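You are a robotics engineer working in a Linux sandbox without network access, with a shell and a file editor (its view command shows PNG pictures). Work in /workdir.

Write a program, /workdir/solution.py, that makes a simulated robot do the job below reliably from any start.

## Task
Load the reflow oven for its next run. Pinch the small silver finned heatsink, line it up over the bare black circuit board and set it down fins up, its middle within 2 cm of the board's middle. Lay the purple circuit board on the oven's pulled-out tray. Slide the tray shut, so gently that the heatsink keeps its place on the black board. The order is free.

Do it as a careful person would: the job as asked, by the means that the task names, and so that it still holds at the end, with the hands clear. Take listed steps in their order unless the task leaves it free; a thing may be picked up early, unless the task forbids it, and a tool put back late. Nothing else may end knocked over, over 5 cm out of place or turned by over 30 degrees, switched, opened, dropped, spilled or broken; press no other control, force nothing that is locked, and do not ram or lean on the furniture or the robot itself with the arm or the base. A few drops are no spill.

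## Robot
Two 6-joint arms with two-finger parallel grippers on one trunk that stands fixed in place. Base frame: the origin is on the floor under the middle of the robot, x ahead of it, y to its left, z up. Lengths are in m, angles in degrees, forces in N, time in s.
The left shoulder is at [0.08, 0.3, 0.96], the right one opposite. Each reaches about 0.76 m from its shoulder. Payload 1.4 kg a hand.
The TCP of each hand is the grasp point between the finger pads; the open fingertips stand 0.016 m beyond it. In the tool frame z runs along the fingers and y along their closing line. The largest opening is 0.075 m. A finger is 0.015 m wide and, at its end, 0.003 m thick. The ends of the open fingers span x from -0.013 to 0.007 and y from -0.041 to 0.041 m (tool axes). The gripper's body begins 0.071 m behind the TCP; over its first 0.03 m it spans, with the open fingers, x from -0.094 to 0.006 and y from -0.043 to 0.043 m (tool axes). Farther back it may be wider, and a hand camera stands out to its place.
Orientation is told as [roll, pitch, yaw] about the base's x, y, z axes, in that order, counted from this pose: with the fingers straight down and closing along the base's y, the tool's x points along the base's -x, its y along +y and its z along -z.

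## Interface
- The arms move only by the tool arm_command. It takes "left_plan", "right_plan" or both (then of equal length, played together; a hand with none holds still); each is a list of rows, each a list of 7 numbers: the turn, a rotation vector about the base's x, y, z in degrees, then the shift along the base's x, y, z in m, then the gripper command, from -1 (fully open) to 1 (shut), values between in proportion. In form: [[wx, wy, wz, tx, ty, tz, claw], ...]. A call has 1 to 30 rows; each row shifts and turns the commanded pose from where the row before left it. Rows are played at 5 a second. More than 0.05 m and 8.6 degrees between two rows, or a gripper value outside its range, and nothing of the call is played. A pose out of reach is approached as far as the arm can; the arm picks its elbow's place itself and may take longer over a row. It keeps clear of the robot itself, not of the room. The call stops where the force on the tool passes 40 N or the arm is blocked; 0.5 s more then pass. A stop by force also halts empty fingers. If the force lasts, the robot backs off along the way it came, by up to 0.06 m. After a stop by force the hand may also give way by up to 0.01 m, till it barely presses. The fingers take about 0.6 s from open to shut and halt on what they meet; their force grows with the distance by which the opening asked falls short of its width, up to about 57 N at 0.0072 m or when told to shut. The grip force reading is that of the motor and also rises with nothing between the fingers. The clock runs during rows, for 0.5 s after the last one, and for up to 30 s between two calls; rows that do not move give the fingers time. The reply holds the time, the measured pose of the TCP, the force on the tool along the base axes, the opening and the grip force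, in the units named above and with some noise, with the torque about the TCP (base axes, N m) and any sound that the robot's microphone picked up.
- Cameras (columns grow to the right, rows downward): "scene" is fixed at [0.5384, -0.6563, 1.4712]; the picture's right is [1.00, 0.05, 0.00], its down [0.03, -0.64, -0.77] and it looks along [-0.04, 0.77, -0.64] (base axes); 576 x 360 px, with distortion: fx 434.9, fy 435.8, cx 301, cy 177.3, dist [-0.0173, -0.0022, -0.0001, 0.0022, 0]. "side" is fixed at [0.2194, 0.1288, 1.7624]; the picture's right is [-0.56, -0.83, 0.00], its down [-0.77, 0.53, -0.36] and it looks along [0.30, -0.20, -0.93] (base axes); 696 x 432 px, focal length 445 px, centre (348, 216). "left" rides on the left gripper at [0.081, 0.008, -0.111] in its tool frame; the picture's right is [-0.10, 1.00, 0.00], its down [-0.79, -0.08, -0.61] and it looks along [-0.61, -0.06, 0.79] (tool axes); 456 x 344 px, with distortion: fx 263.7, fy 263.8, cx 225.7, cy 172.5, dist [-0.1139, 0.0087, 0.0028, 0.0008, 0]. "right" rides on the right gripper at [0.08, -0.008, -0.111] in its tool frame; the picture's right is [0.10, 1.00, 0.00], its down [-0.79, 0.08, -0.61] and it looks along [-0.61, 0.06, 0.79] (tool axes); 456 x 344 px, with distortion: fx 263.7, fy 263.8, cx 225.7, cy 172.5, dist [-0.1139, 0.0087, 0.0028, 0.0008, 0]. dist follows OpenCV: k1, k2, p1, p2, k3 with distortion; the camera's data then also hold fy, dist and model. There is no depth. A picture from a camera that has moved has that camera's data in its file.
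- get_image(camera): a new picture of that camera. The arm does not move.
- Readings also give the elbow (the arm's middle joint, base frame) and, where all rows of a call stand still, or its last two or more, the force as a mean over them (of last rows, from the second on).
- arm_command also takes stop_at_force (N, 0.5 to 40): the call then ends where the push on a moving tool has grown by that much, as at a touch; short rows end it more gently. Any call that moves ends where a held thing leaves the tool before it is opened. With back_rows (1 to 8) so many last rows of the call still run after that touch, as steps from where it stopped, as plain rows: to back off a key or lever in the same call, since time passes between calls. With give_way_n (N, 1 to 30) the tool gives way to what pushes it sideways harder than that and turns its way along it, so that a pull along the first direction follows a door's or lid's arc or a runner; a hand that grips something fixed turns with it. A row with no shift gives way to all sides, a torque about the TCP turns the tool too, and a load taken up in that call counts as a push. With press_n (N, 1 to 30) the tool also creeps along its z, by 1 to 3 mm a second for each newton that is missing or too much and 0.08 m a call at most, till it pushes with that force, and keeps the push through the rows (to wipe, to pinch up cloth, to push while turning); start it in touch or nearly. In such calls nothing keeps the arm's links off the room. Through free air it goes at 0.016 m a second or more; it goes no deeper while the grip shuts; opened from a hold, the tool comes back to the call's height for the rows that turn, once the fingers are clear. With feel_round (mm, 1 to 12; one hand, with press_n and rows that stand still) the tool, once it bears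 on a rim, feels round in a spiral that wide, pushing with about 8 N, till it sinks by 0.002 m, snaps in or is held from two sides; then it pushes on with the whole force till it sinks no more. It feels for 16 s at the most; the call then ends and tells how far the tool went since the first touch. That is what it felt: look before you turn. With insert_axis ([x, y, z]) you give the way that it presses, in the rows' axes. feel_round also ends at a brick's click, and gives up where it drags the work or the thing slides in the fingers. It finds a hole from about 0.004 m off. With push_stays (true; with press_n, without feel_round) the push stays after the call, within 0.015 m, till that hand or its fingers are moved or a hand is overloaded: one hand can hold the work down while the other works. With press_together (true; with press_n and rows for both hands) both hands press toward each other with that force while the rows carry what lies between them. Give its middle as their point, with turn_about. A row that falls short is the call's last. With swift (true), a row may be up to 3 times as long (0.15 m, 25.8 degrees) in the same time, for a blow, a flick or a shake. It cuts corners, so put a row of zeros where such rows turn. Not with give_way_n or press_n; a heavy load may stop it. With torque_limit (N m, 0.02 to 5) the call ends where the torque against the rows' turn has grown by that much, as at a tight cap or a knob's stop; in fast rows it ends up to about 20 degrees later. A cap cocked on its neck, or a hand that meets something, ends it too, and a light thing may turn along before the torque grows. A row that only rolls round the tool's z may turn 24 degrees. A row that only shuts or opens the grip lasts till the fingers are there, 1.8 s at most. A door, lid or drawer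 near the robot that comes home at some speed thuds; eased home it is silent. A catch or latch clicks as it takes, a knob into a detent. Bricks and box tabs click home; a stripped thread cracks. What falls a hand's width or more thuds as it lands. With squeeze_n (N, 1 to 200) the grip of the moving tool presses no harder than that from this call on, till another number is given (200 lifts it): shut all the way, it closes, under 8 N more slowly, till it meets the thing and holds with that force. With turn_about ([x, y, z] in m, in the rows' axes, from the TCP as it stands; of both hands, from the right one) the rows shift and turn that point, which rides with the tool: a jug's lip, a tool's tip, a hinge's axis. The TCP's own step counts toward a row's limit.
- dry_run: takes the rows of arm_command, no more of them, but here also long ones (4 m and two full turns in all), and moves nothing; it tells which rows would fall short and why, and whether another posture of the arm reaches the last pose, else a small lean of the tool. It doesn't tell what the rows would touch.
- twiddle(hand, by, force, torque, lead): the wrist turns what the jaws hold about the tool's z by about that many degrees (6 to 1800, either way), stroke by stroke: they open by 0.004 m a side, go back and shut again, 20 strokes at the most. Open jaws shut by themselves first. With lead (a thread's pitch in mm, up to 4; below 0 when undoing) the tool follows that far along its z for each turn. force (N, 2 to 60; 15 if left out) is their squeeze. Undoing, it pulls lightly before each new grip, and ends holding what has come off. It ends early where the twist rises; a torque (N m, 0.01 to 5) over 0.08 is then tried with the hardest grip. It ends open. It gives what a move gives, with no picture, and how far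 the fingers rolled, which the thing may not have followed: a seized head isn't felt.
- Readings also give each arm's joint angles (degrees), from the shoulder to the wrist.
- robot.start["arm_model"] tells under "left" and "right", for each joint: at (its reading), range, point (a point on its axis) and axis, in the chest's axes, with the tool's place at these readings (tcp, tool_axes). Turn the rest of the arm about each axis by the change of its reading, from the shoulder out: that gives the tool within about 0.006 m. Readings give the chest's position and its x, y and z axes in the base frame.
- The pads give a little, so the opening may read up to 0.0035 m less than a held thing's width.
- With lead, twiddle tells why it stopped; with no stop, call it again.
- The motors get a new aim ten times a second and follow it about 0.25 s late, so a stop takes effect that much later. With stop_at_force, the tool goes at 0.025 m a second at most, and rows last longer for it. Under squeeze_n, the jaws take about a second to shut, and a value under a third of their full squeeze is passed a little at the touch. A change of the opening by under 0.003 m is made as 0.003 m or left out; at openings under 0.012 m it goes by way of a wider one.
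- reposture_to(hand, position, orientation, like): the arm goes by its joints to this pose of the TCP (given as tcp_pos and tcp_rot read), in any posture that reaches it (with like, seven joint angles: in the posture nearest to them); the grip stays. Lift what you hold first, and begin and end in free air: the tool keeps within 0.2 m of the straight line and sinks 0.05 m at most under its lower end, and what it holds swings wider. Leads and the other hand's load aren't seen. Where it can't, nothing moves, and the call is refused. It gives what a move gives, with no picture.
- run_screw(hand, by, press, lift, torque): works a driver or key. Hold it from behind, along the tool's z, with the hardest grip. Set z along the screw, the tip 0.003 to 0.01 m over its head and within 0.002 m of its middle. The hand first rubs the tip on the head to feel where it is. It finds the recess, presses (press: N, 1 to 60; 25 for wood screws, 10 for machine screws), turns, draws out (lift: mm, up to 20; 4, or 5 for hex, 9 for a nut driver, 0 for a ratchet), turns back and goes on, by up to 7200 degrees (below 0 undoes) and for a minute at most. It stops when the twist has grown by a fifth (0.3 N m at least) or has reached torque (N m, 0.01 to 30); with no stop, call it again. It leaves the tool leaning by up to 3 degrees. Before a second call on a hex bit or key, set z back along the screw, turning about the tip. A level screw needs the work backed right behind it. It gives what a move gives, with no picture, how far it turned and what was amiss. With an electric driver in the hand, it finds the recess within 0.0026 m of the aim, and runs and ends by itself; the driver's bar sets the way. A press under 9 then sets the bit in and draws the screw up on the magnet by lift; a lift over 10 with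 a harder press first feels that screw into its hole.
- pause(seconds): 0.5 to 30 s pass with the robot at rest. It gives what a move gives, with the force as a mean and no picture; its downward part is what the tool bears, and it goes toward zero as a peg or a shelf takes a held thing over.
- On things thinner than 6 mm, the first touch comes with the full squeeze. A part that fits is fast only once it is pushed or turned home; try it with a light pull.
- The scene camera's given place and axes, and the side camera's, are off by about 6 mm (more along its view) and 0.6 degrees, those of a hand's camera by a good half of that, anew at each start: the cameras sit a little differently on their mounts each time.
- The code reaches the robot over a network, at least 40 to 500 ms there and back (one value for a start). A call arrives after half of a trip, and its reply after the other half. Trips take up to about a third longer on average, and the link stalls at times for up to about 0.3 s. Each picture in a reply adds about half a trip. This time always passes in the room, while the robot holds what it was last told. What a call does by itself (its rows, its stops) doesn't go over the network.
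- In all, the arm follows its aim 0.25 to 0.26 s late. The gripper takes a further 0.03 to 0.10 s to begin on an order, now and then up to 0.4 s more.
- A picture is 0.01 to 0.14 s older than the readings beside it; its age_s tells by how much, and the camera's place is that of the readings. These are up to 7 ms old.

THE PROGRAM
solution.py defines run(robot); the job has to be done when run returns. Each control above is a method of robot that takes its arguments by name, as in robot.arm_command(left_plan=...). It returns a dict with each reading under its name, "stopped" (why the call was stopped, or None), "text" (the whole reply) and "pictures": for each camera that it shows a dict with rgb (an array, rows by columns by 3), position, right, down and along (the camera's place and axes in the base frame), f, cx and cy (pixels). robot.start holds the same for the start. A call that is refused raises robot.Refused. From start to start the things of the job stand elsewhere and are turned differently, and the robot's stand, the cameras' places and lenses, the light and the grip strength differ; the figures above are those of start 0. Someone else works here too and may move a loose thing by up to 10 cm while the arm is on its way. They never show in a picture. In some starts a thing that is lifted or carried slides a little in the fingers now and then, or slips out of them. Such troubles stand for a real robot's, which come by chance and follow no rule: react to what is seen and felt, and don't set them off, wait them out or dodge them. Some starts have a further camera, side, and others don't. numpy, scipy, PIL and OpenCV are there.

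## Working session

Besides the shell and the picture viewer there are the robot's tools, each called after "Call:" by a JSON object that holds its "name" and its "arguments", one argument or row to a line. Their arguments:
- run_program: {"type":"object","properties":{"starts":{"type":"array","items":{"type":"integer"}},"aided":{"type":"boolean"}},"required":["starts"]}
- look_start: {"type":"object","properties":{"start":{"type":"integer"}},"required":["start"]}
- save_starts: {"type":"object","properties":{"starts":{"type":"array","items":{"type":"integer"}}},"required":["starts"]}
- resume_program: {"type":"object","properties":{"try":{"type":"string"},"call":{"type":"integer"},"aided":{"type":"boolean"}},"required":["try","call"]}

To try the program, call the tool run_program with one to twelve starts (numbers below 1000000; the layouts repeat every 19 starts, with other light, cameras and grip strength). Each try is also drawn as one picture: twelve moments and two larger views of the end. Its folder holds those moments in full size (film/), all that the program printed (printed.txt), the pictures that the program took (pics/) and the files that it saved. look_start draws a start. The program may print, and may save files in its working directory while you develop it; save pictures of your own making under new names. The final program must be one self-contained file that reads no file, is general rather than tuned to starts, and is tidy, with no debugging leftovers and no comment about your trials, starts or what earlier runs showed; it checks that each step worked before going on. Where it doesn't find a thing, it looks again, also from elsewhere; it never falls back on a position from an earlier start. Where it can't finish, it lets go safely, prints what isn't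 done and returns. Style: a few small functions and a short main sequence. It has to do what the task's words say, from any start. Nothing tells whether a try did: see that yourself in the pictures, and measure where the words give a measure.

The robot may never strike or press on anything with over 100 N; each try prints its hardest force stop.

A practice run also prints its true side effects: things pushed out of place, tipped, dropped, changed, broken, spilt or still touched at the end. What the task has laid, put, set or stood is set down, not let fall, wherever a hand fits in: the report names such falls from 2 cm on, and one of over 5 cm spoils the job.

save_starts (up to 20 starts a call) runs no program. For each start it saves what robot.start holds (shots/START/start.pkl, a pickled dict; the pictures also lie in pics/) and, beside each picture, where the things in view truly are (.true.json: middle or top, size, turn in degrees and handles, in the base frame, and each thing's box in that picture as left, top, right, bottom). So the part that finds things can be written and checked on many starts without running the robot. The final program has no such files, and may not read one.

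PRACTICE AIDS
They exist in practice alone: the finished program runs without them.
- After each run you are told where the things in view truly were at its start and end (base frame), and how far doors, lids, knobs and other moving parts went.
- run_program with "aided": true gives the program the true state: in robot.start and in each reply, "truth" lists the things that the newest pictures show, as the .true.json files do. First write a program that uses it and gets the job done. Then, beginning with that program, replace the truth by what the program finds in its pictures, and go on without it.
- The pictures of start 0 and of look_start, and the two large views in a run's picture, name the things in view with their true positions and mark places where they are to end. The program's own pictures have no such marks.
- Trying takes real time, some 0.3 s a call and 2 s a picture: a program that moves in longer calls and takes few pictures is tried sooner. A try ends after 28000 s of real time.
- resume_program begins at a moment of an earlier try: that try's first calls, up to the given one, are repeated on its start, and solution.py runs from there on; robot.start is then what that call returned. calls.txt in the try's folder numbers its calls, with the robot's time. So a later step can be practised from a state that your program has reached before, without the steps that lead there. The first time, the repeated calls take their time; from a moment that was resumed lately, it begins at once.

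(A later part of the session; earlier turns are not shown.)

```bash
cd /workdir/dev && sed -n '1,50p' ../runs/030_start303/notes.txt | cut -c1-260; echo ...; sed -n '170,196p' ../runs/030_start303/notes.txt | cut -c1-260; cat p9_debug.py; cat show.py
```

```text
[1]   search cell 2 views [588  -3   0][0] q0.62 next0.40 
[6] travel left [-308  333 1050][ 0 20  0] off [-3 -2 -3][ 0 -1  0] least 30
[11] travel right [-309 -327 1050][ 0 20  0] off [-2  0 -5][ 0 -1  0] least 26
[12]   reg True 200 / 354 chi2 [10 -6 -5] [-0.7  1.3 -3.3] sd [0.9 1.4 1.5]
[13]   reg True 200 / 325 chi1 [3 3 0] [ 2.3 -0.5 -2.5] sd [1.  2.2 1.8]
[14]   reg True 194 / 302 chi3 [-2 -8  5] [ 0.7 -0.2 -0.1] sd [2.1 2.6 2.4]
[15]   reg True 236 / 301 chi0 [ 1 -1  0] [-0.2 -0.1 -0.2] sd [4.3 3.9 1.7]
[15]   search ? 4 views [ 1 -4  0][0] q0.82 next0.26 
[15]   search purpl 4 views [-169  103  850][109] q0.68 next0.21 true [-170  102  857][109]
[15]   search heats 4 views [-12 -34 888][113] q0.48 next0.32 true [ -32 -192  861][97]
[15]   search heats 4 views [ -32 -192  850][98] q0.95 next0.44 true [ -32 -192  861][97]
[15]   search black 4 views [ -8 -26 886][-153] q0.79 next0.22 true [ -8 -26 887][-154]
[15] plan left purple board free head 180 [  1.216   0.009  44.061   0.554   0.009   0.082 -75.612   1.769  -0.016   0.21 ] cost 1.68 gaps 13 13
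[18] travel left [-223  127  942][-66  31   0] off [ 1 -1  0][0 0 0] least 47
[19]   reg True 152 / 233 chi3 [-7 -2  1] [ 1.1 -1.5  0.6] sd [0.6 0.5 0.8]
[19]   measure purpl True q0.89 dep39 d23 moved [ 1  0 -2] [ 0.  -0.4] [-169  103  850][109] true [-170  102  857][109]
[20] opening left 32 -> 32
[23] travel left [-201  127  910][-70  44   0] off [1 1 0][0 0 0] least 30
[24]   reg True 143 / 205 chi4 [-1 -4  4] [-0.3 -0.7  0.2] sd [0.5 0.4 0.6]
[24]   measure purpl True q0.74 dep27 d19 moved [ 0  0 -1] [-0.3 -0.4] [-169  102  850][109] true [-170  102  857][109]
[30] creep left (0, 0, -1) off [ 1 -1 -3][0 0 0] wound 0
[32] creep left (0, 0, -1) off [ 1 -1  1][0 0 0] wound 3
[32] lower left [-194  106  870][-70  44   0] off [ 1 -1  0][0 0 0]
[33] opening left 0 -> 24
[33] PRINT Looking again: the fingers closed to 0.025 m, not on the purple board.
[34] opening left 44 -> 44
[40] creep left (0, 0, 1) off [1 0 0][0 0 0] wound 0
[41] opening left 75 -> 75
[49] travel left [-308  333 1050][ 0 20  0] off [-3  1 -2][0 0 0] least 16
[50]   reg True 203 / 367 chi3 [ 8  4 -2] [-1.   2.  -0.7] sd [0.8 1.3 1.5]
[51]   reg True 200 / 326 chi0 [0 0 0] [ 0.  0. -0.] sd [0.8 1.8 1.4]
[53]   search ? 4 views [ 1 -4  0][0] q0.81 next0.26 
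[53]   search purpl 4 views [-167  104  850][109] q0.69 next0.20 true [-168  103  857][109]
[53]   search heats 4 views [-12 -34 888][113] q0.47 next0.31 true [ -32 -192  861][97]
[53]   search heats 4 views [ -32 -192  850][98] q0.96 next0.45 true [ -32 -192  861][97]
[53]   search black 4 views [ -8 -26 886][-153] q0.79 next0.21 true [ -8 -26 887][-154]
[53] plan left purple board free head 180 [  0.192   0.011  41.426   0.874   0.007   0.081 -74.745   0.339   1.11    0.585] cost 1.79 gaps 14 13
[56] travel left [-221  124  940][-64  31   0] off [ 0 -1 -1][0 0 0] least 43
[57]   reg True 144 / 238 chi3 [-6 -1  0] [ 1.3 -1.3  0.6] sd [0.6 0.5 0.8]
[57]   measure purpl True q0.90 dep39 d22 moved [ 1 -1 -3] [ 0.2 -0.3] [-167  103  850][109] true [-168  103  857][109]
[58] opening left 32 -> 32
[60] travel left [-204  141  911][-71  41   0] off [ 1 -1  4][0 0 0] least 34
[61]   reg True 133 / 201 chi4 [-2 -4  4] [-0.3 -0.7  0.2] sd [0.5 0.5 0.7]
[61]   measure purpl True q0.74 dep28 d20 moved [ 0  0 -1] [-0.  -0.6] [-167  103  850][109] true [-168  103  857][109]
[67] creep left (0, 0, -1) off [ 2  0 -1][0 0 0] wound 0
[71] creep left (0, 0, -1) off [ 2 -1  1][0 0 0] wound 5
[72] lower left [-193  108  871][-71  41   0] off [ 2 -1  0][0 0 0]
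[73] opening left 0 -> 24
[73] PRINT Looking again: the fingers closed to 0.024 m, not on the purple board.
[74] opening left 44 -> 44
...
[265] opening left 44 -> 44
[271] creep left (0, 0, 1) off [-1 -1 -1][0 0 0] wound 0
[272] opening left 75 -> 75
[277] travel left [-308  333 1050][ 0 20  0] off [1 0 2][1 1 0] least 18
[278]   reg True 208 / 380 chi3 [3 3 0] [-2.1  1.7 -0.5] sd [0.9 1.4 1.4]
[279]   reg True 203 / 327 chi0 [0 0 0] [-0.  0.  0.] sd [0.8 1.6 1.4]
[281]   search ? 4 views [ 0 -4  0][0] q0.81 next0.25 
[281]   search purpl 4 views [-168  102  850][131] q0.67 next0.20 true [-169  101  857][131]
[281]   search heats 4 views [-12 -34 888][113] q0.47 next0.32 true [ -32 -192  861][97]
[281]   search heats 4 views [ -32 -192  850][98] q0.95 next0.44 true [ -32 -192  861][97]
[281]   search black 4 views [ -8 -26 886][-154] q0.79 next0.17 true [ -8 -26 887][-154]
[281] plan left purple board free head 180 [ -4.706   0.006  44.949   0.584   0.006   0.082 -79.267   0.609   1.29    0.274] cost 1.89 gaps 13 13
[284] travel left [-217  117  943][-47  32   0] off [-4  1 -3][ 1 -1  0] least 44
[285]   reg True 199 / 316 chi2 [-2  0  1] [ 2.  -0.4  0.6] sd [0.5 0.6 0.8]
[285]   measure purpl True q0.84 dep39 d23 moved [ 1  0 -3] [-0.3  0.7] [-167  101  850][131] true [-169  101  857][131]
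[286] opening left 32 -> 32
[288] travel left [-204  110  910][-54  45   0] off [3 0 5][0 1 0] least 35
[289]   reg True 171 / 264 chi4 [-2 -3  2] [-0.  -1.5 -0.1] sd [0.6 0.4 0.6]
[289]   measure purpl True q0.79 dep27 d19 moved [-3  2  1] [ 0.5 -1.9] [-166  100  850][132] true [-169  101  857][131]
[294] creep left (0, 0, -1) off [-4  4  1][ 0 -1  0] wound 0
[298] creep left (0, 0, -1) off [ 3 -2  2][0 1 1] wound 8
[299] lower left [-187   91  870][-53  45   0] off [ 3 -2  2][0 1 1]
[300] opening left 0 -> 10
[303] creep left (0, 0, 1) off [-2  2  3][ 0 -1  0] wound 0
[308] lift [-197  110  918][-53  45   0] [-176  120  850][132] true [-178  123  902][127]
[330] travel left [-15  87 946][-73  46   1] off [2 1 1][0 0 0] least 5
[331]   reg True 111 / 176 chi2 [-4  2  5] [-1.2 -0.3  0.3] sd [1.1 2.4 0.3]


# ---------------------------------------------------------------- development only
import pickle, time, traceback
np.set_printoptions(suppress=True, linewidth=200, precision=3)
LOG, NOTES, T = [], [], {}
def note(*a):
    NOTES.append(f"[{len(LOG)}] " + " ".join(str(x) for x in a))
def mm(v): return np.round(np.asarray(v) * 1000).astype(int)
def ps(p): return f"{mm(p[:3])}{np.round(p[3:]).astype(int)}"
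class Spy:
    def __init__(s, robot):
        s.robot, s.start, s.Refused = robot, dict(robot.start), robot.Refused
        if HIDE_SIDE: s.start["pictures"] = {k: v for k, v in s.start["pictures"].items() if k != "side"}
        LOG.append(("start", {}, dict(s.start))); s.truth(s.start)
    def truth(s, r):
        for t in r.get("truth", []) or []: T[t["name"]] = t
    def __getattr__(s, n):
        def call(**kw):
            r = getattr(s.robot, n)(**kw); LOG.append((n, kw, dict(r))); s.truth(r)
            if r.get("stopped"): note("STOPPED", r["stopped"])
            for k in r:
                if "out of reach" in k or "sound" in k or "heard" in k: note("!!", k, r[k])
            return r
        return call
VIEWS = []
def wrapfn(obj, name, after):
    f = getattr(obj, name) if not isinstance(obj, dict) else obj[name]
    def g(*a, **k):
        r = f(*a, **k); after(r, *a, **k); return r
    obj.__setitem__(name, g) if isinstance(obj, dict) else setattr(obj, name, g)
G = globals()
def _reg(r, v, boxes, pivot, doubt):
    VIEWS[-1] = r[0]
    note("  reg", v.registered, v.fit[0], "/", v.fit[1], f"chi{v.fit[2]:.0f}", mm(r[1][:3]), np.degrees(r[1][3:]).round(1), "sd", (np.sqrt(np.diag(r[2]))[:3] * 1000).round(1))
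wrapfn(View, "register", _reg)
def _mask(r, cell, view, owner=None):
    view.call = len(LOG) - 1; VIEWS.append(view); view.slid = cell.slid
wrapfn(Cell, "mask_arms", _mask)
SEARCHES = []
def tru(name):
    tn = {"heatsink": "heatsink", "black board": "bare bus board", "purple board": "lighting board"}.get(name)
    if tn in T and "reflow oven tray" in T0:
        return "true " + ps(np.r_[np.array(T[tn]["centre"]) - np.array(T0["reflow oven tray"]["top"]) * [1, 1, 0], T[tn]["yaw"]])
    return ""
def _search(r, views, marks, zone, level, *a, **k):
    name = next((p.name for p in CELL[0].parts if p.marks is marks), "?") if CELL else "cell"
    second = next((q for p, q in r if np.linalg.norm(p[:2] - r[0][0][:2]) > 0.025), 0); r = r[0]
    SEARCHES.append((name, [getattr(v, "call", -1) for v in views], zone, level, r))
    if (len(views) > 1 or zone[0][1] - zone[0][0] > 0.1) and (r[1] > 0.3 or name == "black board"):
        note("  search", name[:5], len(views), "views", ps(r[0]), f"q{r[1]:.2f} next{second:.2f}", tru(name))
wrapfn(G, "search", _search)
FITS = []
wrapfn(View, "measure", lambda r, v, *a: FITS.append(r))
def _measure(r, hand, part, view, lead=None):
    if not r:
        note("  measure", part.name[:5], r, f"q{max(f[2] for f in FITS[-2:]):.2f}", ps(part.place if lead is None else lead), tru(part.name)); return
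    m, t, q = max(FITS[-2:], key=lambda f: f[2]); d = np.linalg.norm(m - view.eye)
    note("  measure", part.name[:5], r, f"q{q:.2f} dep{np.degrees(np.arcsin((view.eye[2] - m[2]) / d)):.0f} d{d * 100:.0f} moved", mm(np.r_[part.place[:2], part.place[2] + part.details[0][0]] - m), np.degrees(t[:2]).round(1), ps(part.place), tru(part.name))
wrapfn(G, "measure", _measure)
_print = print
def print(*a):
    _print(*a); note("PRINT", *a)
CELL, T0 = [], {}
wrapfn(G, "find_cell", lambda r, robot: (CELL.append(r), T0.update(T)))
wrapfn(G, "choose_transfer", lambda t, *a: note("plan", t.hand.name, t.part.name, "TUG" if isinstance(t, Tug) else "base" if t.base else "free", "head", t.grip.heading, t.settings, f"cost {t.cost:.2f}", "gaps", mm(t.gaps(t.pick_poses(t.settings), t.grip.opening).min()), mm(t.shift[:2] if isinstance(t, Tug) else t.gaps(t.put_poses(t.settings), t.grip.release).min())))
wrapfn(G, "draw_out", lambda r, t: note("drawn", ps(t.part.place), tru(t.part.name)))
GAPS = []
wrapfn(Hand, "glide", lambda r, h, s, e, skip, speed: GAPS.append(h.gaps(h.pose, h.opening, skip)[:-1].min()))
wrapfn(Hand, "travel", lambda r, h, goal, *a, **k: (note("travel", h.name, ps(goal), "off", ps(h.pose - goal), "least", mm(min(GAPS))), GAPS.clear()))
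wrapfn(G, "lift", lambda r, h, part: note("lift", ps(h.pose), ps(part.place), tru(part.name)))
wrapfn(Hand, "creep", lambda r, h, goal, way, *a, **k: note("creep", h.name, way, "off", ps(h.pose - goal), "wound", mm(r)))
wrapfn(G, "lower", lambda r, h, pose, above, depth: note("lower", h.name, ps(pose), "off", ps(h.pose - pose)))
wrapfn(Hand, "set_opening", lambda r, h, o, **k: note("opening", h.name, mm(o), "->", mm(h.opening)))
HIDE_SIDE = False
_run = run
def run(robot):
    t0 = time.process_time()
    try:
        _run(Spy(robot))
    except Exception:
        note(traceback.format_exc()); print(traceback.format_exc()[-150:])
    note("END", *[n[:5] + " " + tru(n) for n in ("heatsink", "black board", "purple board")])
    print("calls", len(LOG), "cpu", round(time.process_time() - t0))
    open("notes.txt", "w").write("\n".join(NOTES) + "\n")
    pickle.dump(dict(log=LOG, searches=SEARCHES, origin=(CELL[0].origin, CELL[0].turn) if CELL else None,
                     views={v.call: (v.eye, v.axes, np.packbits(v.free > 0.5), v.slid, v.registered) for v in VIEWS}), open("log.pkl", "wb"))
import lib, sys, pickle, glob, os
from sol import *
def loadrun(r):
    return pickle.load(open(glob.glob(f'/workdir/runs/{r}*/log.pkl')[0] if not glob.glob(f'/workdir/runs/{r}/log.pkl') else f'/workdir/runs/{r}/log.pkl','rb'))
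def getview(L,i):
    n,kw,r=L['log'][i]; p=r['pictures'][kw['camera']]; eye,axes,free,slid,reg=L['views'][i]
    v=View(p,eye,axes); v.free=np.unpackbits(free)[:v.free.size].reshape(v.free.shape).astype(np.float32); v.registered=reg; v.slid=slid; v.rgb=p['rgb']; v.cam=kw['camera']; return v
def marksof(slid):
    st=[slid,0,0]; return LANDMARKS+OVEN_FRONT+[(np.add(l,st),np.add(h,st),t) for l,h,t in(PANEL,TRAY,WINDOW)]
def draw(L,i,sc=1.4,v=None):
    v=v or getview(L,i); im=v.rgb.copy(); m=v.free<.5; im[m]=(im[m]*.6+np.array([90,0,0])*.4+20).astype(np.uint8)
    im=cv2.resize(im,None,fx=sc,fy=sc,interpolation=cv2.INTER_CUBIC)
    B=marksof(v.slid); P=outline(B,v.eye)[0]
    def dot(uv,c,r=1.5):
        for u in uv:
            if abs(u).max()<3000: cv2.circle(im,tuple(np.round(((u+.5)*sc-.5)*16).astype(int).tolist()),int(r*16),c,-1,cv2.LINE_AA,4)
    dot(v.project(P),(255,0,0)); 
    parts={p.name:p for p in (make_heatsink(),*make_boards())}
    for name,calls,zone,level,(pl,q) in L['searches']:
        if i in calls and name in parts:
            p=parts[name]; z=p.size[2] if name=='heatsink' else .0016
            c=pl[:3]+turn_z(np.array([[-1,-1,0],[1,-1,0],[1,1,0],[-1,1,0]])*np.array(p.size)/2+[0,0,z],pl[3]); uv=(v.project(c)+.5)*sc-.5
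            if abs(uv).max()<3000:
                cv2.polylines(im,[np.round(uv*16).astype(np.int32)],True,(255,255,0) if q>.45 else (255,0,255),1,cv2.LINE_AA,4)
                cv2.putText(im,f'{name[0]}{q:.2f}',tuple(uv[0].astype(int).tolist()),0,.4,(255,255,0),1,cv2.LINE_AA)
    return lib.label(im,f'{i} {v.cam} {v.registered}')
if __name__=='__main__':
    ims=[]
    for a in sys.argv[1:]:
        r,idx=a.split(':'); L=loadrun(r); ims+=[draw(L,int(i)-1) for i in idx.split(',')]
    lib.save('a',lib.tile(ims,3 if len(ims)>4 else 2))
```

```bash
cd /workdir/dev && cat p2_vision.py
```

```text
# ---------------------------------------------------------------- pictures

def sample(image, pixels, outside=0.0):
    flat = pixels.reshape(-1, pixels.shape[-2], 2).astype(np.float32)
    values = cv2.remap(image, flat, None, cv2.INTER_LINEAR, borderValue=outside)
    return values.reshape(pixels.shape[:-1] + image.shape[2:])


def hidden(points, eye, boxes):
    """Which points are hidden from the eye by one of the boxes."""
    sight = eye - points + 1e-9
    blocked = np.zeros(points.shape[:-1], bool)
    for low, high, *_ in boxes:
        a, b = (np.add(low, 4e-4) - points) / sight, (np.add(high, -4e-4) - points) / sight
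        enter, leave = np.minimum(a, b).max(-1), np.maximum(a, b).min(-1)
        blocked |= (enter < leave) & (leave > 0) & (enter < 1)
    return blocked


def outline(boxes, eye):
    """Visible points on the boxes' silhouettes, with the edge's direction, the inward direction and the tint."""
    rows = []
    for low, high, tint in boxes:
        corners, facing = np.array([low, high]), np.array([eye < low, eye > high])
        for a, i, j in itertools.product(range(3), (0, 1), (0, 1)):
            b, c = (a + 1) % 3, (a + 2) % 3
            if facing[i, b] != facing[j, c]:
                away = np.hypot(corners[i, b] - eye[b], corners[j, c] - eye[c])
                first, last = np.arctan2([low[a] + 0.005 - eye[a], high[a] - 0.005 - eye[a]], away)
                order, inward = np.argsort([a, b, c]), np.array([0, 1 - 2 * i, 1 - 2 * j])
                for t in eye[a] + away * np.tan(np.arange(first, last, 0.014)):
                    point = np.array([t, corners[i, b], corners[j, c]])
                    rows.append([*point[order], *np.eye(3)[a], *inward[order], *tint])
    rows = np.array(rows)
    return np.split(rows[~hidden(rows[:, :3], eye, boxes + KEEP_OUT)], [3, 6, 9], 1)


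class View:
    """A picture with its camera's place and axes in the cell frame."""

    def __init__(self, picture, eye, axes):
        rgb = np.sqrt(picture["rgb"].astype(np.float32) / 255)
        grain = rgb[..., 0] - cv2.GaussianBlur(rgb[..., 0], (0, 0), 1.5)
        self.image = np.dstack([cv2.GaussianBlur(rgb, (0, 0), 0.7), cv2.GaussianBlur(abs(grain), (0, 0), 1.5)])
        self.free = np.ones(rgb.shape[:2], np.float32)
        self.focal = np.array([picture["f"], picture.get("fy", picture["f"])])
        self.centre = np.array([picture["cx"], picture["cy"]])
        self.lens = picture.get("dist", np.zeros(5))
        self.eye, self.axes, self.registered = eye, axes, True

    def project(self, points):
        local = (points - self.eye) @ self.axes
        x, y = np.moveaxis(local[..., :2] / np.maximum(local[..., 2:], 1e-3), -1, 0)
        k1, k2, p1, p2 = self.lens[:4]
        r2 = np.minimum(x * x + y * y, 2.5)
        gain = 1 + r2 * (k1 + r2 * k2)
        bent = [x * gain + 2 * p1 * x * y + p2 * (r2 + 2 * x * x), y * gain + p1 * (r2 + 2 * y * y) + 2 * p2 * x * y]
        return np.stack(bent, -1) * self.focal + self.centre

    def cover(self, points, radius):
        """Leaves the convex hull of the points, widened by the radius, out of all measurements."""
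        depth = (points - self.eye) @ self.axes[:, 2]
        if depth.min() > 0.01:
            filled = points[:, None, None] + np.linspace(0, 1, 4)[:, None] * (points - points[:, None])[:, :, None]
            hull = cv2.convexHull(self.project(filled.reshape(-1, 3)).clip(-2000, 2000).astype(np.int32))
            cv2.fillConvexPoly(self.free, hull, 0)
            cv2.polylines(self.free, [hull], True, 0, int(2 * radius * self.focal[0] / depth.mean()) + 2)

    def rectify(self, points, blockers):
        """The picture's channels at a grid of points; not a number where they cannot be seen."""
        pixels = self.project(points)
        shade = hidden(points[::4, ::4], self.eye, blockers).astype(np.float32)
        unseen = (sample(self.free, pixels) < 0.99) | (cv2.resize(shade, points.shape[1::-1]) > 0)
        return np.where(unseen[..., None], np.float32("nan"), sample(self.image, pixels))

    def sharpness(self, points):
        """How finely a level surface is pictured at these points; about 1 for the fixed cameras."""
        distance = np.linalg.norm(points - self.eye, axis=-1)
        return np.float32((self.focal[0] / distance / 450) ** 2 * abs(self.eye[2] - points[..., 2]) / distance)

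    def moved(self, error, pivot):
        """This view with its camera shifted, and turned about the pivot, by the error."""
        view, turn = copy.copy(self), Rotation.from_rotvec(error[3:]).as_matrix()
        view.eye, view.axes = pivot + error[:3] + turn @ (self.eye - pivot), turn @ self.axes
        return view

    def edge_table(self, boxes, pivot, reach):
        """Scans across the boxes' outline, up to reach pixels to either side.

        Returns how each outline point moves across with the camera's error, how exact it is, and for each
        step of its scan the nearest edge: where that lies, how clear it is, and whether the spot is in view.
        """
        points, along, inward, tints = outline(boxes, self.eye)
        near = ((abs(self.project(points) - self.centre) < self.centre + reach).all(1)
                & ((points - self.eye) @ self.axes[:, 2] > 0.03))
        near |= not near.any()
        points, along, inward, tints = points[near], along[near], inward[near], tints[near]
        pixels = self.project(points)
        tangent = self.project(points + 0.001 * along) - pixels
        tangent /= np.linalg.norm(tangent, axis=1, keepdims=True) + 1e-9
        normal = tangent[:, ::-1] * [1, -1]
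        normal *= np.sign(((self.project(points + 0.001 * inward) - pixels) * normal).sum(1, keepdims=True))
        slope = np.stack([((self.moved(1e-4 * step, pivot).project(points) - pixels) * normal).sum(1) / 1e-4
                          for step in np.eye(6)], 1)
        noise = np.hypot(0.8, 0.0012 * self.focal[0] / np.linalg.norm(points - self.eye, axis=1))

        steps = np.arange(-reach, reach + 0.1, 0.5)
        lines = pixels[:, None] + steps[:, None] * normal[:, None]
        profile = np.mean([sample(self.image, lines + k * tangent[:, None]) for k in (-2, 0, 2)], 0)
        rise = np.roll(profile, -2, 1) - np.roll(profile, 2, 1)
        clear = np.maximum((rise * tints[:, None]).sum(-1), 0.3 * np.linalg.norm(rise[..., :3], axis=-1))
        visible = (ndimage.minimum_filter1d(sample(self.free, lines), 7, 1, mode="constant") > 0.99)
        peaks = visible & (clear > 0.02) & (clear == ndimage.maximum_filter1d(clear, 7, 1))
        _, (rows, nearest) = ndimage.distance_transform_edt(~peaks, (1e4, 1), return_indices=True)
        clarity = np.tanh(clear[rows, nearest] / 0.06) * peaks.any(1, keepdims=True)
        return slope, noise, np.stack([steps[nearest], clarity * visible, visible])

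    def register(self, boxes, pivot, doubt):
        """Fits the boxes' outline to the picture's edges from many first guesses of the camera's error.

        Returns the corrected view, the error (a shift, and a turn about the pivot) and its covariance;
        if the edges do not fit, the view is left as it is and marked as not registered.
        """
        prior, error = np.linalg.inv(doubt), np.zeros(6)
        stages = (70, 2.5, (12, 8, 5, 3, 2, 1.5, 1)), (16, 0.6, (3, 2, 1.5, 1, 1)), (6, 0, (1, 1))
        for reach, spread, scales in stages:
            slope, noise, table = self.moved(error, pivot).edge_table(boxes, pivot, reach)
            spreads = spread * np.linspace(0, 1, 600 if spread else 1)[:, None] ** 0.5
            tries = error + spreads * RANDOM.multivariate_normal(np.zeros(6), doubt, len(spreads))
            for scale in scales:
                across = (tries - error) @ slope.T
                steps = (2 * (across + reach) + 0.5).clip(0, 4 * reach).astype(int)
                edge, clarity, visible = table[:, range(len(slope)), steps]
                match = clarity / (1 + ((edge - across) / (scale * noise)) ** 2) ** 2
                surprise = 1 + (tries @ prior * tries).sum(1, keepdims=True) / 12
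                merit = 0.3 * (match - 0.2 * visible).sum(1) - 6 * np.log(surprise[:, 0])
                weight = 0.3 * match / (scale * noise ** 2)
                certainty = (weight[:, None] * slope.T) @ slope + prior / surprise[..., None]
                pull = (weight * (edge - across)) @ slope - tries @ prior / surprise
                tries = tries + np.linalg.solve(certainty, pull[..., None])[..., 0]
            best = merit.argmax()
            error = tries[best]
        self.fit = int(match[best].sum()), int(visible[best].sum()), error @ prior @ error  # DEBUG
        self.registered = match[best].sum() > max(10, 0.25 * visible[best].sum())
        if not self.registered:
            return self, np.zeros(6), doubt
        return self.moved(error, pivot), error, np.linalg.inv(certainty[best])

    def measure(self, marks, place, blockers):
        """Fits fine marks near a place, in distance and tilt too.

        Returns where their middle seems to be, the rotation vector from the place's pose to theirs, and the match.
        """
        middle = place[:3] + [0, 0, marks[0][0]]
        pairs = np.hstack([np.dstack([[inner, outer], np.full((2, len(inner)), z - marks[0][0])])
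                           for z, _, inner, outer in marks])
        pairs, tints = turn_z(pairs, place[3]), np.vstack([[tint] * len(inner) for _, tint, inner, _ in marks])
        visible = ((sample(self.free, self.project(middle + pairs)) > 0.99)
                   & ~hidden(middle + pairs, self.eye, blockers)).all(0)
        if visible.mean() < 0.45:
            return middle, np.zeros(3), 0.0
        pairs, tints = pairs[:, visible], tints[visible]
        sight = (middle - self.eye) / np.linalg.norm(middle - self.eye)
        across = np.cross(sight, (0, 0, 1)) / np.hypot(*sight[:2])
        slides = np.array([across, np.cross(across, sight), sight])

        def match(fits, enough):
            turns = Rotation.from_rotvec(fits[:, 3:]).as_matrix().transpose(0, 2, 1)
            points = (middle + fits[:, :3] @ slides)[:, None, None] + pairs @ turns[:, None]
            colours = sample(self.image, self.project(points))
            return np.tanh(((colours[:, 0] - colours[:, 1]) * tints).sum(-1) / enough).mean(1)

        def cost(fits):
            plausible = 3 * (fits[:, 3:5] ** 2).sum(1) + 20 * fits[:, 2] ** 2
            return plausible - match(fits, 0.08)

        play = np.array([0.014, 0.011, 0.018, 0.01, 0.01, 0.1])
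        fit, _ = optimise(cost, -play, play, 5000, 5, [np.zeros(6)])
        play = np.array([0.002, 0.002, 0.008, 0.07, 0.07, 0.05])
        fit, _ = optimise(lambda fits: cost(fits) - match(fits, 0.25), fit - play, fit + play, 600, 10, [fit])
        return middle + fit[:3] @ slides, fit[3:], match(fit[None], 0.04)[0]


def mark(x, y, z, tint, gap=0.003, step=0.008):
    """A level rectangle that stands out in its tint, as pairs of points just inside and outside its border."""
    inner, outer = [], []
    for axis, (span, other) in enumerate(((x, y), (y, x))):
        count = max(1, round((other[1] - other[0]) / step))
        inset = min(gap, (span[1] - span[0]) / 2)
        for t, (edge, sign) in itertools.product(np.arange(0.5, count) / count, zip(span, (1, -1))):
            along = other[0] + t * (other[1] - other[0])
            inner.append(np.roll([edge + sign * inset, along], axis))
            outer.append(np.roll([edge - sign * gap, along], axis))
    return z, tint, np.array(inner), np.array(outer)


def search(views, marks, zone, level, yaws, blockers=(), pitch=0.005):
    """The places in the zone where the marks match the views, each with its quality (0 to 1), best first."""
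    size = max(np.linalg.norm(outer, axis=1).max() for *_, outer in marks) + 0.015
    cell_size = pitch / 4
    corner = np.array([zone[0][0], zone[1][0]]) - size
    plane = np.stack(np.meshgrid(*[np.arange(low - size, high + size, cell_size) for low, high in zone]), -1)
    groups = []
    for z in sorted({m[0] for m in marks}):
        points = np.dstack([plane, np.full(plane.shape[:2], level + z)])
        plans = [view.rectify(points, blockers) for view in views]
        for tint in sorted({m[1] for m in marks if m[0] == z}):
            pairs = np.stack([np.vstack([m[k] for m in marks if m[:2] == (z, tint)]) for k in (2, 3)])
            groups.append((pairs, [plan @ np.float32(tint) for plan in plans]))

    def match(spots, yaw, thin=1):
        at = ((spots - corner) / cell_size).astype(np.float32)[:, None]
        c, s = np.cos(np.radians(yaw))[..., None], np.sin(np.radians(yaw))[..., None]
        weights = [view.sharpness(np.c_[spots, np.full(len(spots), level)])[:, None] for view in views]
        evidence, seen, count = 0, 0, 0
        for pairs, layers in groups:
            inner, outer = (at + np.float32(np.stack([c * x - s * y, s * x + c * y], -1) / cell_size)
                            for x, y in pairs[:, ::thin].transpose(0, 2, 1))
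            total, heard = 0, 1e-9
            for layer, weight in zip(layers, weights):
                contrast = np.tanh((sample(layer, inner, np.nan) - sample(layer, outer, np.nan)) / 0.08)
                visible = np.isfinite(contrast)
                total = total + weight * np.where(visible, np.maximum(contrast, 0.6 * contrast), 0)
                heard = heard + weight * visible
            evidence, seen = evidence + (total / heard).sum(1), seen + (heard > 1e-6).sum(1)
            count += inner.shape[1]
        return evidence / np.maximum(seen, 0.8 * count)

    spots = grid(*[np.arange(low, high + 1e-6, pitch) for low, high in zone])
    coarse = np.array([match(spots, np.array(yaw), 3) for yaw in yaws])
    found, play = [], np.array([1.5 * pitch, 1.5 * pitch, abs(yaws[1] - yaws[0])])
    for _ in range(8):
        k, i = np.unravel_index(coarse.argmax(), coarse.shape)
        seed = np.r_[spots[i], yaws[k]]
        (x, y, yaw), cost = optimise(lambda p: -match(p[:, :2], p[:, 2]), seed - play, seed + play, 200, 5, [seed])
        found.append((np.array([x, y, level, wrap(yaw)]), -cost))
        coarse[np.ix_(abs(wrap(yaws - yaws[k])) < 40, np.linalg.norm(spots - spots[i], axis=1) < 0.02)] = -1
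    return sorted(found, key=lambda candidate: -candidate[1])


# ---------------------------------------------------------------- the parts

@dataclass
class Grip:
    """A way to pinch a part, in the part's frame."""
    point: tuple        # where the pads close
    heading: float      # the hand's yaw
    width: float
    opening: float      # of the fingers on their way in
    height: float       # of the fingertips over the part's foot
    play: float         # how far the pinch may move toward the hand

    @property
    def release(self):
        return self.width + 0.02


@dataclass(eq=False)
class Part:
    name: str
    size: tuple
    marks: list         # to find it by
    details: list       # to measure it by from nearby
    grips: list
    ridges: list        # whatever stands high enough to be pinched, as (x range, y range, top)
    clear: float        # a match of its marks that nothing else comes up to
    proof: float        # the same for its details
    period: float = 360
    grain: tuple = (0, 0, 0)                        # the direction in which its details follow closely
    place: np.ndarray = None
    base: "Part" = None                             # what it belongs on, if not the bare tray
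    misses: list = field(default_factory=list)      # places where it seemed to be, but could not be got

    @property
    def yaws(self):
        return np.arange(0, self.period, 12.0)

    def missed(self, place):
        return sum(np.linalg.norm(place[:2] - miss[:2]) < 0.025 for miss in self.misses)

    def points(self, places, counts=(3, 3, 2)):
        """A grid of points through the part's box, for each place."""
        spans = [np.linspace(-s / 2, s / 2, n) for s, n in zip(self.size[:2], counts)]
        local = grid(*spans, np.linspace(0, self.size[2], counts[2]))
        return places[..., None, :3] + turn_z(local, places[..., 3:])

    def ridge_points(self):
        tops = [grid(*[np.linspace(a, b, round((b - a) / 0.002) + 1) for a, b in spans], [top - 0.001])
                for *spans, top in self.ridges]
        return self.place[:3] + turn_z(np.vstack(tops), self.place[3])

    def distance(self, points):
        length, width, height = self.size
        box = (-length / 2, -width / 2, 0), (length / 2, width / 2, height)
        return box_distance(turn_z(points - self.place[:3], -self.place[3]), [box])


def disc(x, y, z, tint, gap, count):
    """A round spot of 2.8 mm radius, given as a mark is."""
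    ring = turn_z([1, 0, 0], np.arange(count) * 360 / count)[:, :2]
    return z, tint, (x, y) + (0.0028 - gap) * ring, (x, y) + (0.0028 + gap) * ring


def make_heatsink():
    top, fins = 0.022, np.linspace(-0.02425, 0.02425, 10)
    flanks, ends = grid(fins, np.linspace(-0.016, 0.016, 4)), grid(fins, (-0.0188, 0.0188))
    details = [(top, WHITE, flanks, flanks + (step, 0)) for step in (-0.0022, 0.0022)]
    outermost = grid(fins[[0, -1]], np.linspace(-0.016, 0.016, 16))
    details += [(top, WHITE, ends, ends * (1, 1.13))] * 2 + [(top, WHITE, outermost, outermost * (11 / 9, 1))]
    grips = [Grip((0, 0, 0), heading, 0.04, 0.064, 0.007, 0.012) for heading in (0, 180)]
    grips += [Grip((0, 0, 0), heading, 0.05, 0.072, 0.007, 0.008) for heading in (90, 270)]
    body = (-0.025, 0.025), (-0.02, 0.02), top
    marks = [mark(*body, FINNED, 0.0035, 0.004)]
    return Part("heatsink", (0.05, 0.04, top), marks, details, grips, [body], 0.62, 0.68, 180, (1, 0, 0))


def make_boards():
    top, corners = BOARD_THICKNESS, grid((-0.04, 0.04), (-0.025, 0.025))
    pads = [disc(x, y, top, GOLD, 0.0022, 4) for x, y in corners]
    fine_pads = [disc(x, y, top, YELLOW, 0.0011, 12) for x, y in corners]
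    rows = [((-0.0135, 0.0135), y) for y in ((0.012, 0.018), (-0.018, -0.012))]
    black = Part("black board", (0.09, 0.06, top),
                 pads + [mark(*row, top, GOLD, 0.0025) for row in rows] +
                 [mark((-0.045, 0.045), (-0.03, 0.03), top, DARK, 0.002, 0.01),
                  mark((-0.032, 0.017), (-0.028, -0.02), top, GOLD, 0.002, 0.012)],
                 fine_pads + [mark(*row, top, YELLOW, 0.0012, 0.004) for row in rows], [], [], 0.38, 0.68)
    block = (-0.032, 0.017), (0.0175, 0.0275), 0.0135, GREEN
    header, capacitors = ((-0.042, -0.034), (-0.017, 0.012), 0.01), ((0.019, 0.036), (0.005, 0.011), 0.013)
    purple = Part("purple board", (0.09, 0.06, 0.014),
                  pads + [mark((-0.045, 0.045), (-0.03, 0.03), top, PURPLE, 0.0025), mark(*block, 0.004, 0.005),
                          mark((-0.031, 0.017), (-0.027, -0.017), top, GOLD, 0.002, 0.012)] +
                  [disc(x, 0.008, 0.013, WHITE, 0.0022, 4) for x in (0.022, 0.033)],
                  fine_pads + [disc(0.032, -0.018, top, YELLOW, 0.0011, 8), mark(*block, 0.0012, 0.007),
                               mark((-0.045, 0.045), (-0.03, 0.03), top, PURPLE, 0.002, 0.008)],
                  [Grip((-0.006, 0.0225, 0), heading, 0.01, 0.032, 0.004, 0.012) for heading in (0, 180)] +
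                  [Grip((-0.038, -0.0025, 0), heading, 0.008, 0.032, 0.003, 0.004) for heading in (90, 270)],
                  [block[:3], header, capacitors], 0.4, 0.6)
    return black, purple
```

```bash
cd /workdir/dev && python show.py 030_start303:19,24,285,289 && ls ../runs/030_start303 ../runs/030_start303/film
```

```text
../runs/030_start303:
calls.txt
film
film.png
log.pkl
notes.txt
pics
printed.txt
solution.py

../runs/030_start303/film:
00_0s.png
01_38s.png
02_82s.png
03_121s.png
04_184s.png
05_248s.png
06_370s.png
07_478s.png
08_561s.png
09_632s.png
10_772s.png
11_847s.png
```

View /workdir/view/a.png

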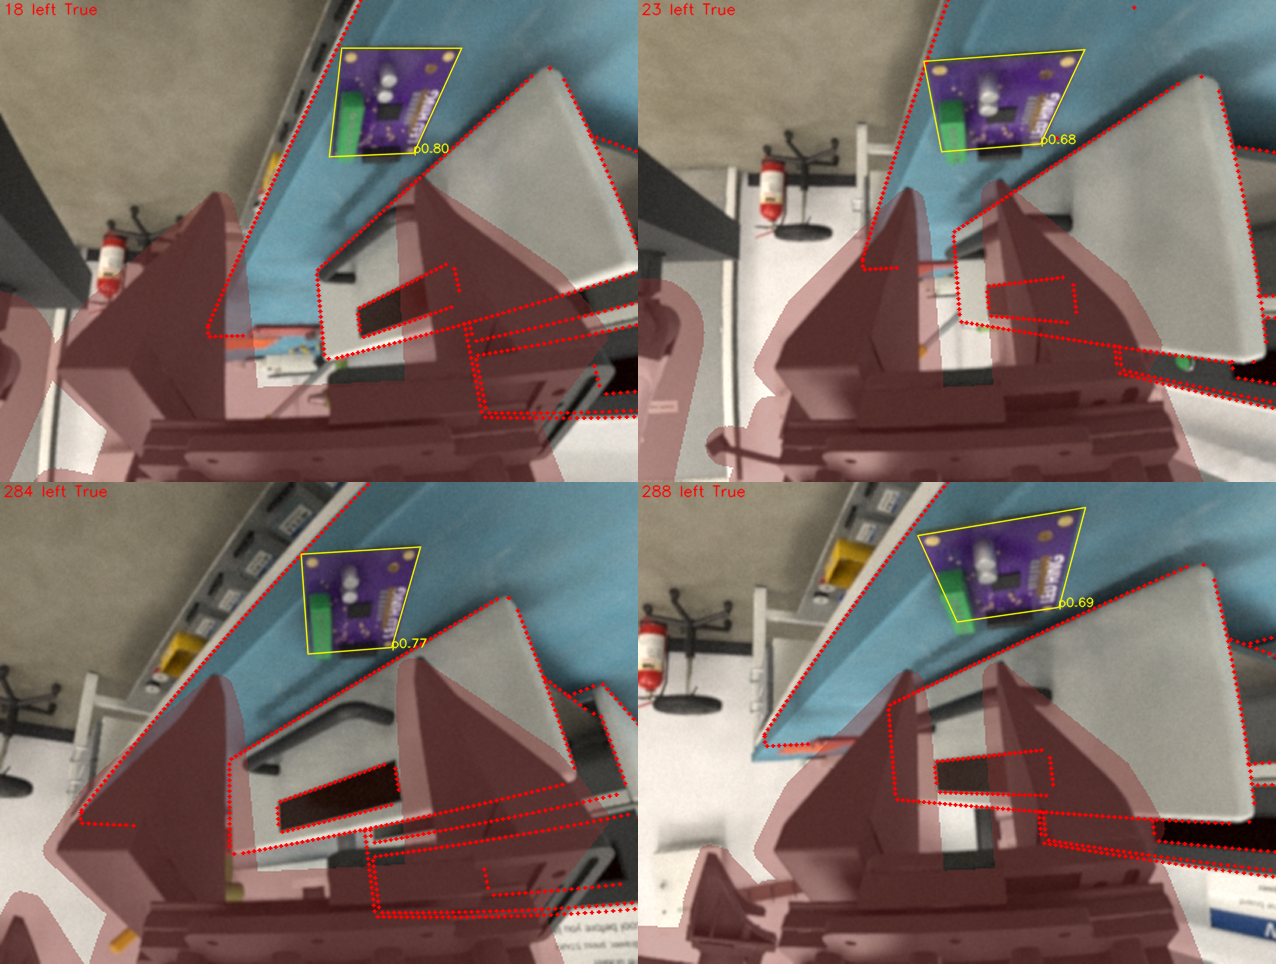

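```bash
cd /workdir/dev && cp -r /workdir/dev /workdir/dev_bak4 2>/dev/null; cat dry.py; grep -h "plan .*purple" ../runs/02[89]_*/notes.txt ../runs/030_*/notes.txt | cut -c1-170 | grep -v TUG | awk '{print $3,$8,$9,$10,$11,$12,$13}' | sort | head -60
```

```text
# the job with an ideal robot and perfect knowledge: checks planning only
import lib, sys, time, pickle
import sol
from sol import *
from tp import mkcell, mm
from multiprocessing import Pool
ST=[]
def setpose(h,p): h.tcp,h.axes=np.array(p[:3],float),tool_axes(np.array(p,float))
def reach(h,p,*a,**k):
    path=np.linspace(h.pose,p,30); ST.append((h.gaps(path,h.opening,SK[0])[:,:-1].min(), path[:,2].max() if len(h.load) else 0)); setpose(h,p)
SK=[()]
Hand.reach=reach
Hand.glide=lambda h,s,e,skip,speed:(SK.__setitem__(0,skip),reach(h,e))
W=[0]
def seto(h,o,**k): h.opening=o or W[0]; h.claw=1-2*o/MAX_OPENING
sol.lower=lambda h,p,a,d:(setpose(h,p),0)[1]
Hand.set_opening=seto
sol.rise=lambda h,z: setpose(h,h.pose+shifted(0,0,z))
_opt=sol.optimise; N=[0]
def opt(cost,low,high,first,*a,**k):
    if len(low)==10 and first in (400,800) and a[0]==12: N[0]+=1
    return _opt(cost,low,high,first,*a,**k)
sol.optimise=opt
def job(c,p):
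    t=choose_transfer(c,p); h=t.hand; ST.clear(); N[0]=0
    bring(h,viewpoint(h,p.points(p.place),t.pick_poses(t.settings)[1])[0]); seto(h,t.grip.opening)
    pose,above=t.pick_poses(t.settings); h.travel(above); setpose(h,pose); seto(h,t.grip.width)
    if isinstance(t,Tug):
        p.place=p.place+t.shift[:4]; setpose(h,above+t.shift); seto(h,.075); h.park(); return 'tug '+job(c,p)
    p0=p.place; SK[0]=[p]; W[0]=t.grip.width; n=len(ST); pick(t); del ST[n:]; sh=mm(p.place[:2]-p0[:2])
    if t.base: h.travel(viewpoint(h,c.black.points(c.black.place),t.put_poses(t.settings)[1])[0],[p])
    assert t.plan().can_put()
    h.travel(t.put_poses(t.settings)[1],[p]); h.load=NO_LOAD; p.place=t.places(t.settings); seto(h,.075); h.park()
    S=np.array(ST); s=f"{p.name[:4]} {h.name[0]} sh{sh} g{mm(S[:,0].min())} z{mm(S[:,1].max())} r{N[0]}"
    return s+(' > '+job(c,p) if p.base and not t.base else '')
def one(s):
    c=mkcell(s); out=[]; t0=time.process_time()
    for h in c.hands: h.park()
    for p in (c.purple,c.heatsink):
        try: out.append(job(c,p))
        except (Setback,AssertionError) as e:
            out.append(f'FAIL {e}')
            for h in c.hands: h.load=NO_LOAD
    return f"{s} "+' | '.join(out)+f' cpu{time.process_time()-t0:.0f}'
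if __name__=='__main__':
    with Pool(2) as P: print("\n".join(P.map(one,list(map(int,sys.argv[1:])) or range(19))))
left 0 [ 0.453 0.004 27.669 0.13
left 0 [ 2.203 0. 18.036 0.232
left 0 [ 3.179 0. 18.288 0.19
left 0 [ 3.642 0.004 25.511 0.163
left 0 [ 7.715 0.006 22.667 0.336
left 0 [-15. 0. 16.469 0.326 -0.043
left 0 [-4.771 0. 25.615 0.654 -0.02
left 0 [13.789 0.006 32.452 0.383 -0.012
left 180 [ -2.716 0.003 46.514 0.897
left 180 [ -2.767 0.01 45.061 0.292
left 180 [ -3.216 0.009 36.67 1.
left 180 [ -4.614 0.004 40.307 0.339
left 180 [ -4.706 0.006 44.949 0.584
left 180 [ -9.832 0.007 44.061 0.782
left 180 [ 0.127 0.004 50.184 0.826
left 180 [ 0.192 0.011 41.426 0.874
left 180 [ 1.216 0.009 44.061 0.554
left 180 [ 2.452 0.008 44.688 0.391
left 180 [ 3.228 0.008 45.708 0.275
left 180 [ 4.115 0. 19.585 0.
left 180 [ 4.826 0.006 23.22 0.165
left 180 [ 5.157 0.009 43.142 0.813
left 180 [ 6.007 0.01 42.744 0.129
left 180 [-0.912 0.008 33.77 0.311 -0.021
left 180 [-1.256 0.011 33.953 0.315 -0.016
left 180 [-10.322 0.003 47.897 0.994 0.025
left 180 [-2.208 0.008 17.144 0.175 -0.037
left 180 [-2.689 0.004 22.128 0.159 -0.024
left 180 [-2.772 0.01 37.026 0.146 -0.016
left 270 [ 14.608 0. 2.84 0.613
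left 90 [ 0.035 0.001 20.244 0.
left 90 [ 0.294 0.001 37.759 0.197
left 90 [ 0.427 0.001 17.903 0.
left 90 [ 1.013 0.003 46.626 0.064
left 90 [ 1.846 0.001 18.617 0.009
left 90 [ 3.321 0.001 43.535 0.29
left 90 [ 3.328 0.002 18.922 0.16
left 90 [ 3.687 0.001 25.328 0.375
left 90 [ 4.441 0.001 29.997 0.604
left 90 [ 5.255 0.001 49.677 0.014
left 90 [ 5.964 0.001 29.86 0.409
left 90 [ 6.384 0.002 42.436 0.558
left 90 [ 7.883 0.002 46.751 0.492
left 90 [-0.196 0.001 17.075 0.233 -0.045
left 90 [-1.752 0.001 18.68 0.805 -0.046
left 90 [10.388 0.001 21.708 0.33 -0.021
left 90 [14.534 0.001 25.255 0. -0.019
```

```bash
cd /workdir/dev && cat ed.py; cat sumry.py; cat mc4.py | head -60
```

```text
def sub(fn,a,b,new):
    s=open(fn).read(); i=s.index(a); j=s.index(b,i) if b else len(s); open(fn,'w').write(s[:i]+new+s[j:])
def rep(fn,a,b):
    s=open(fn).read(); assert a in s,a; open(fn,'w').write(s.replace(a,b))
import sys,glob,re,pickle,numpy as np
for d in sorted(glob.glob(f'/workdir/runs/{sys.argv[1]}_*')):
    N=open(d+'/notes.txt').read(); L=pickle.load(open(d+'/log.pkl','rb'))
    end=[l for l in N.split('\n') if ' END ' in l][0]
    v=[np.array(a.split()+[b],float) for a,b in re.findall(r'true \[(.*?)\]\[(.*?)\]',end)]
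    s=d.split('/')[-1]+(' side' if 'side' in L['log'][0][2]['pictures'] else ' ----')
    if len(v)==3:
        h,b,p=v; c,sn=np.cos(np.radians(p[3])),np.sin(np.radians(p[3])); ex=45*abs(c)+30*abs(sn); ey=45*abs(sn)+30*abs(c)
        s+=f" heat off {np.linalg.norm(h[:2]-b[:2]):.0f} z{h[2]:.0f} purp margin {min(102-abs(p[0]-200)-ex,150-abs(p[1])-ey):.0f} z{p[2]:.0f}"
    F=max(np.linalg.norm(r.get(k+'_contact_force',[0])) for _,_,r in L['log'] for k in('left','right'))
    s+=f" Fmax {F:.0f} unreg {N.count('reg False')} least {min(map(int,re.findall(r'least (-?\d+)',N)))} measF {len(re.findall('measure ..... False',N))}"
    s+=' '+' '.join(re.sub(r' (!!|PRINT)','',l)[:70] for l in N.split('\n') if re.search(r'!!|STOPPED|PRINT (?!calls|Done)',l))
    print(s)
import lib, sys, pickle,time
from sol import *
from tp import mkcell, mm
from multiprocessing import Pool
def one(a):
    s,k,pl,ex,_=a; c=mkcell(s); p=(c.purple,c.heatsink)[k]
    if k: c.purple.place=None
    p.place=pl; head=f"{s}{'ph'[k]}{mm(pl[:2])}{pl[3]:.0f} e{mm(abs(p.ridge_points()[:,1]).max()-.15)}"; t0=time.process_time()
    try: t=choose_transfer(c,p)
    except Setback: return head+" ------"
    S=t.settings
    if not isinstance(t,Tug): return head+" Tr"
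    P=t.pick_poses(S)
    return head+f" {type(t).__name__[0]}{mm(t.grip.opening)} {S[2]:.0f},{S[3]:.0f},{S[4]:.0f} g{mm(t.gaps(P,t.grip.opening))} c{mm(t.catch(P[0]))}"
if __name__=='__main__':
    R=pickle.load(open('mc.pkl','rb')); bad=sorted([r for r in R if r[4]<0.002 and (r[1]==0 or r[3]>0.01)],key=lambda r:(r[1],r[3]))
    bad+=[(s,0,np.array(pl),0,0) for s,pl in ((13,[-.041,.128,.85,-58]),(13,[0,.111,.85,-60]),(4,[-.037,.128,.85,-107]))]+[(18,1,np.array([-.04,-.114,.888,50]),0,0)]
    with Pool(2) as P: print(" | ".join(P.map(one,bad)))
```

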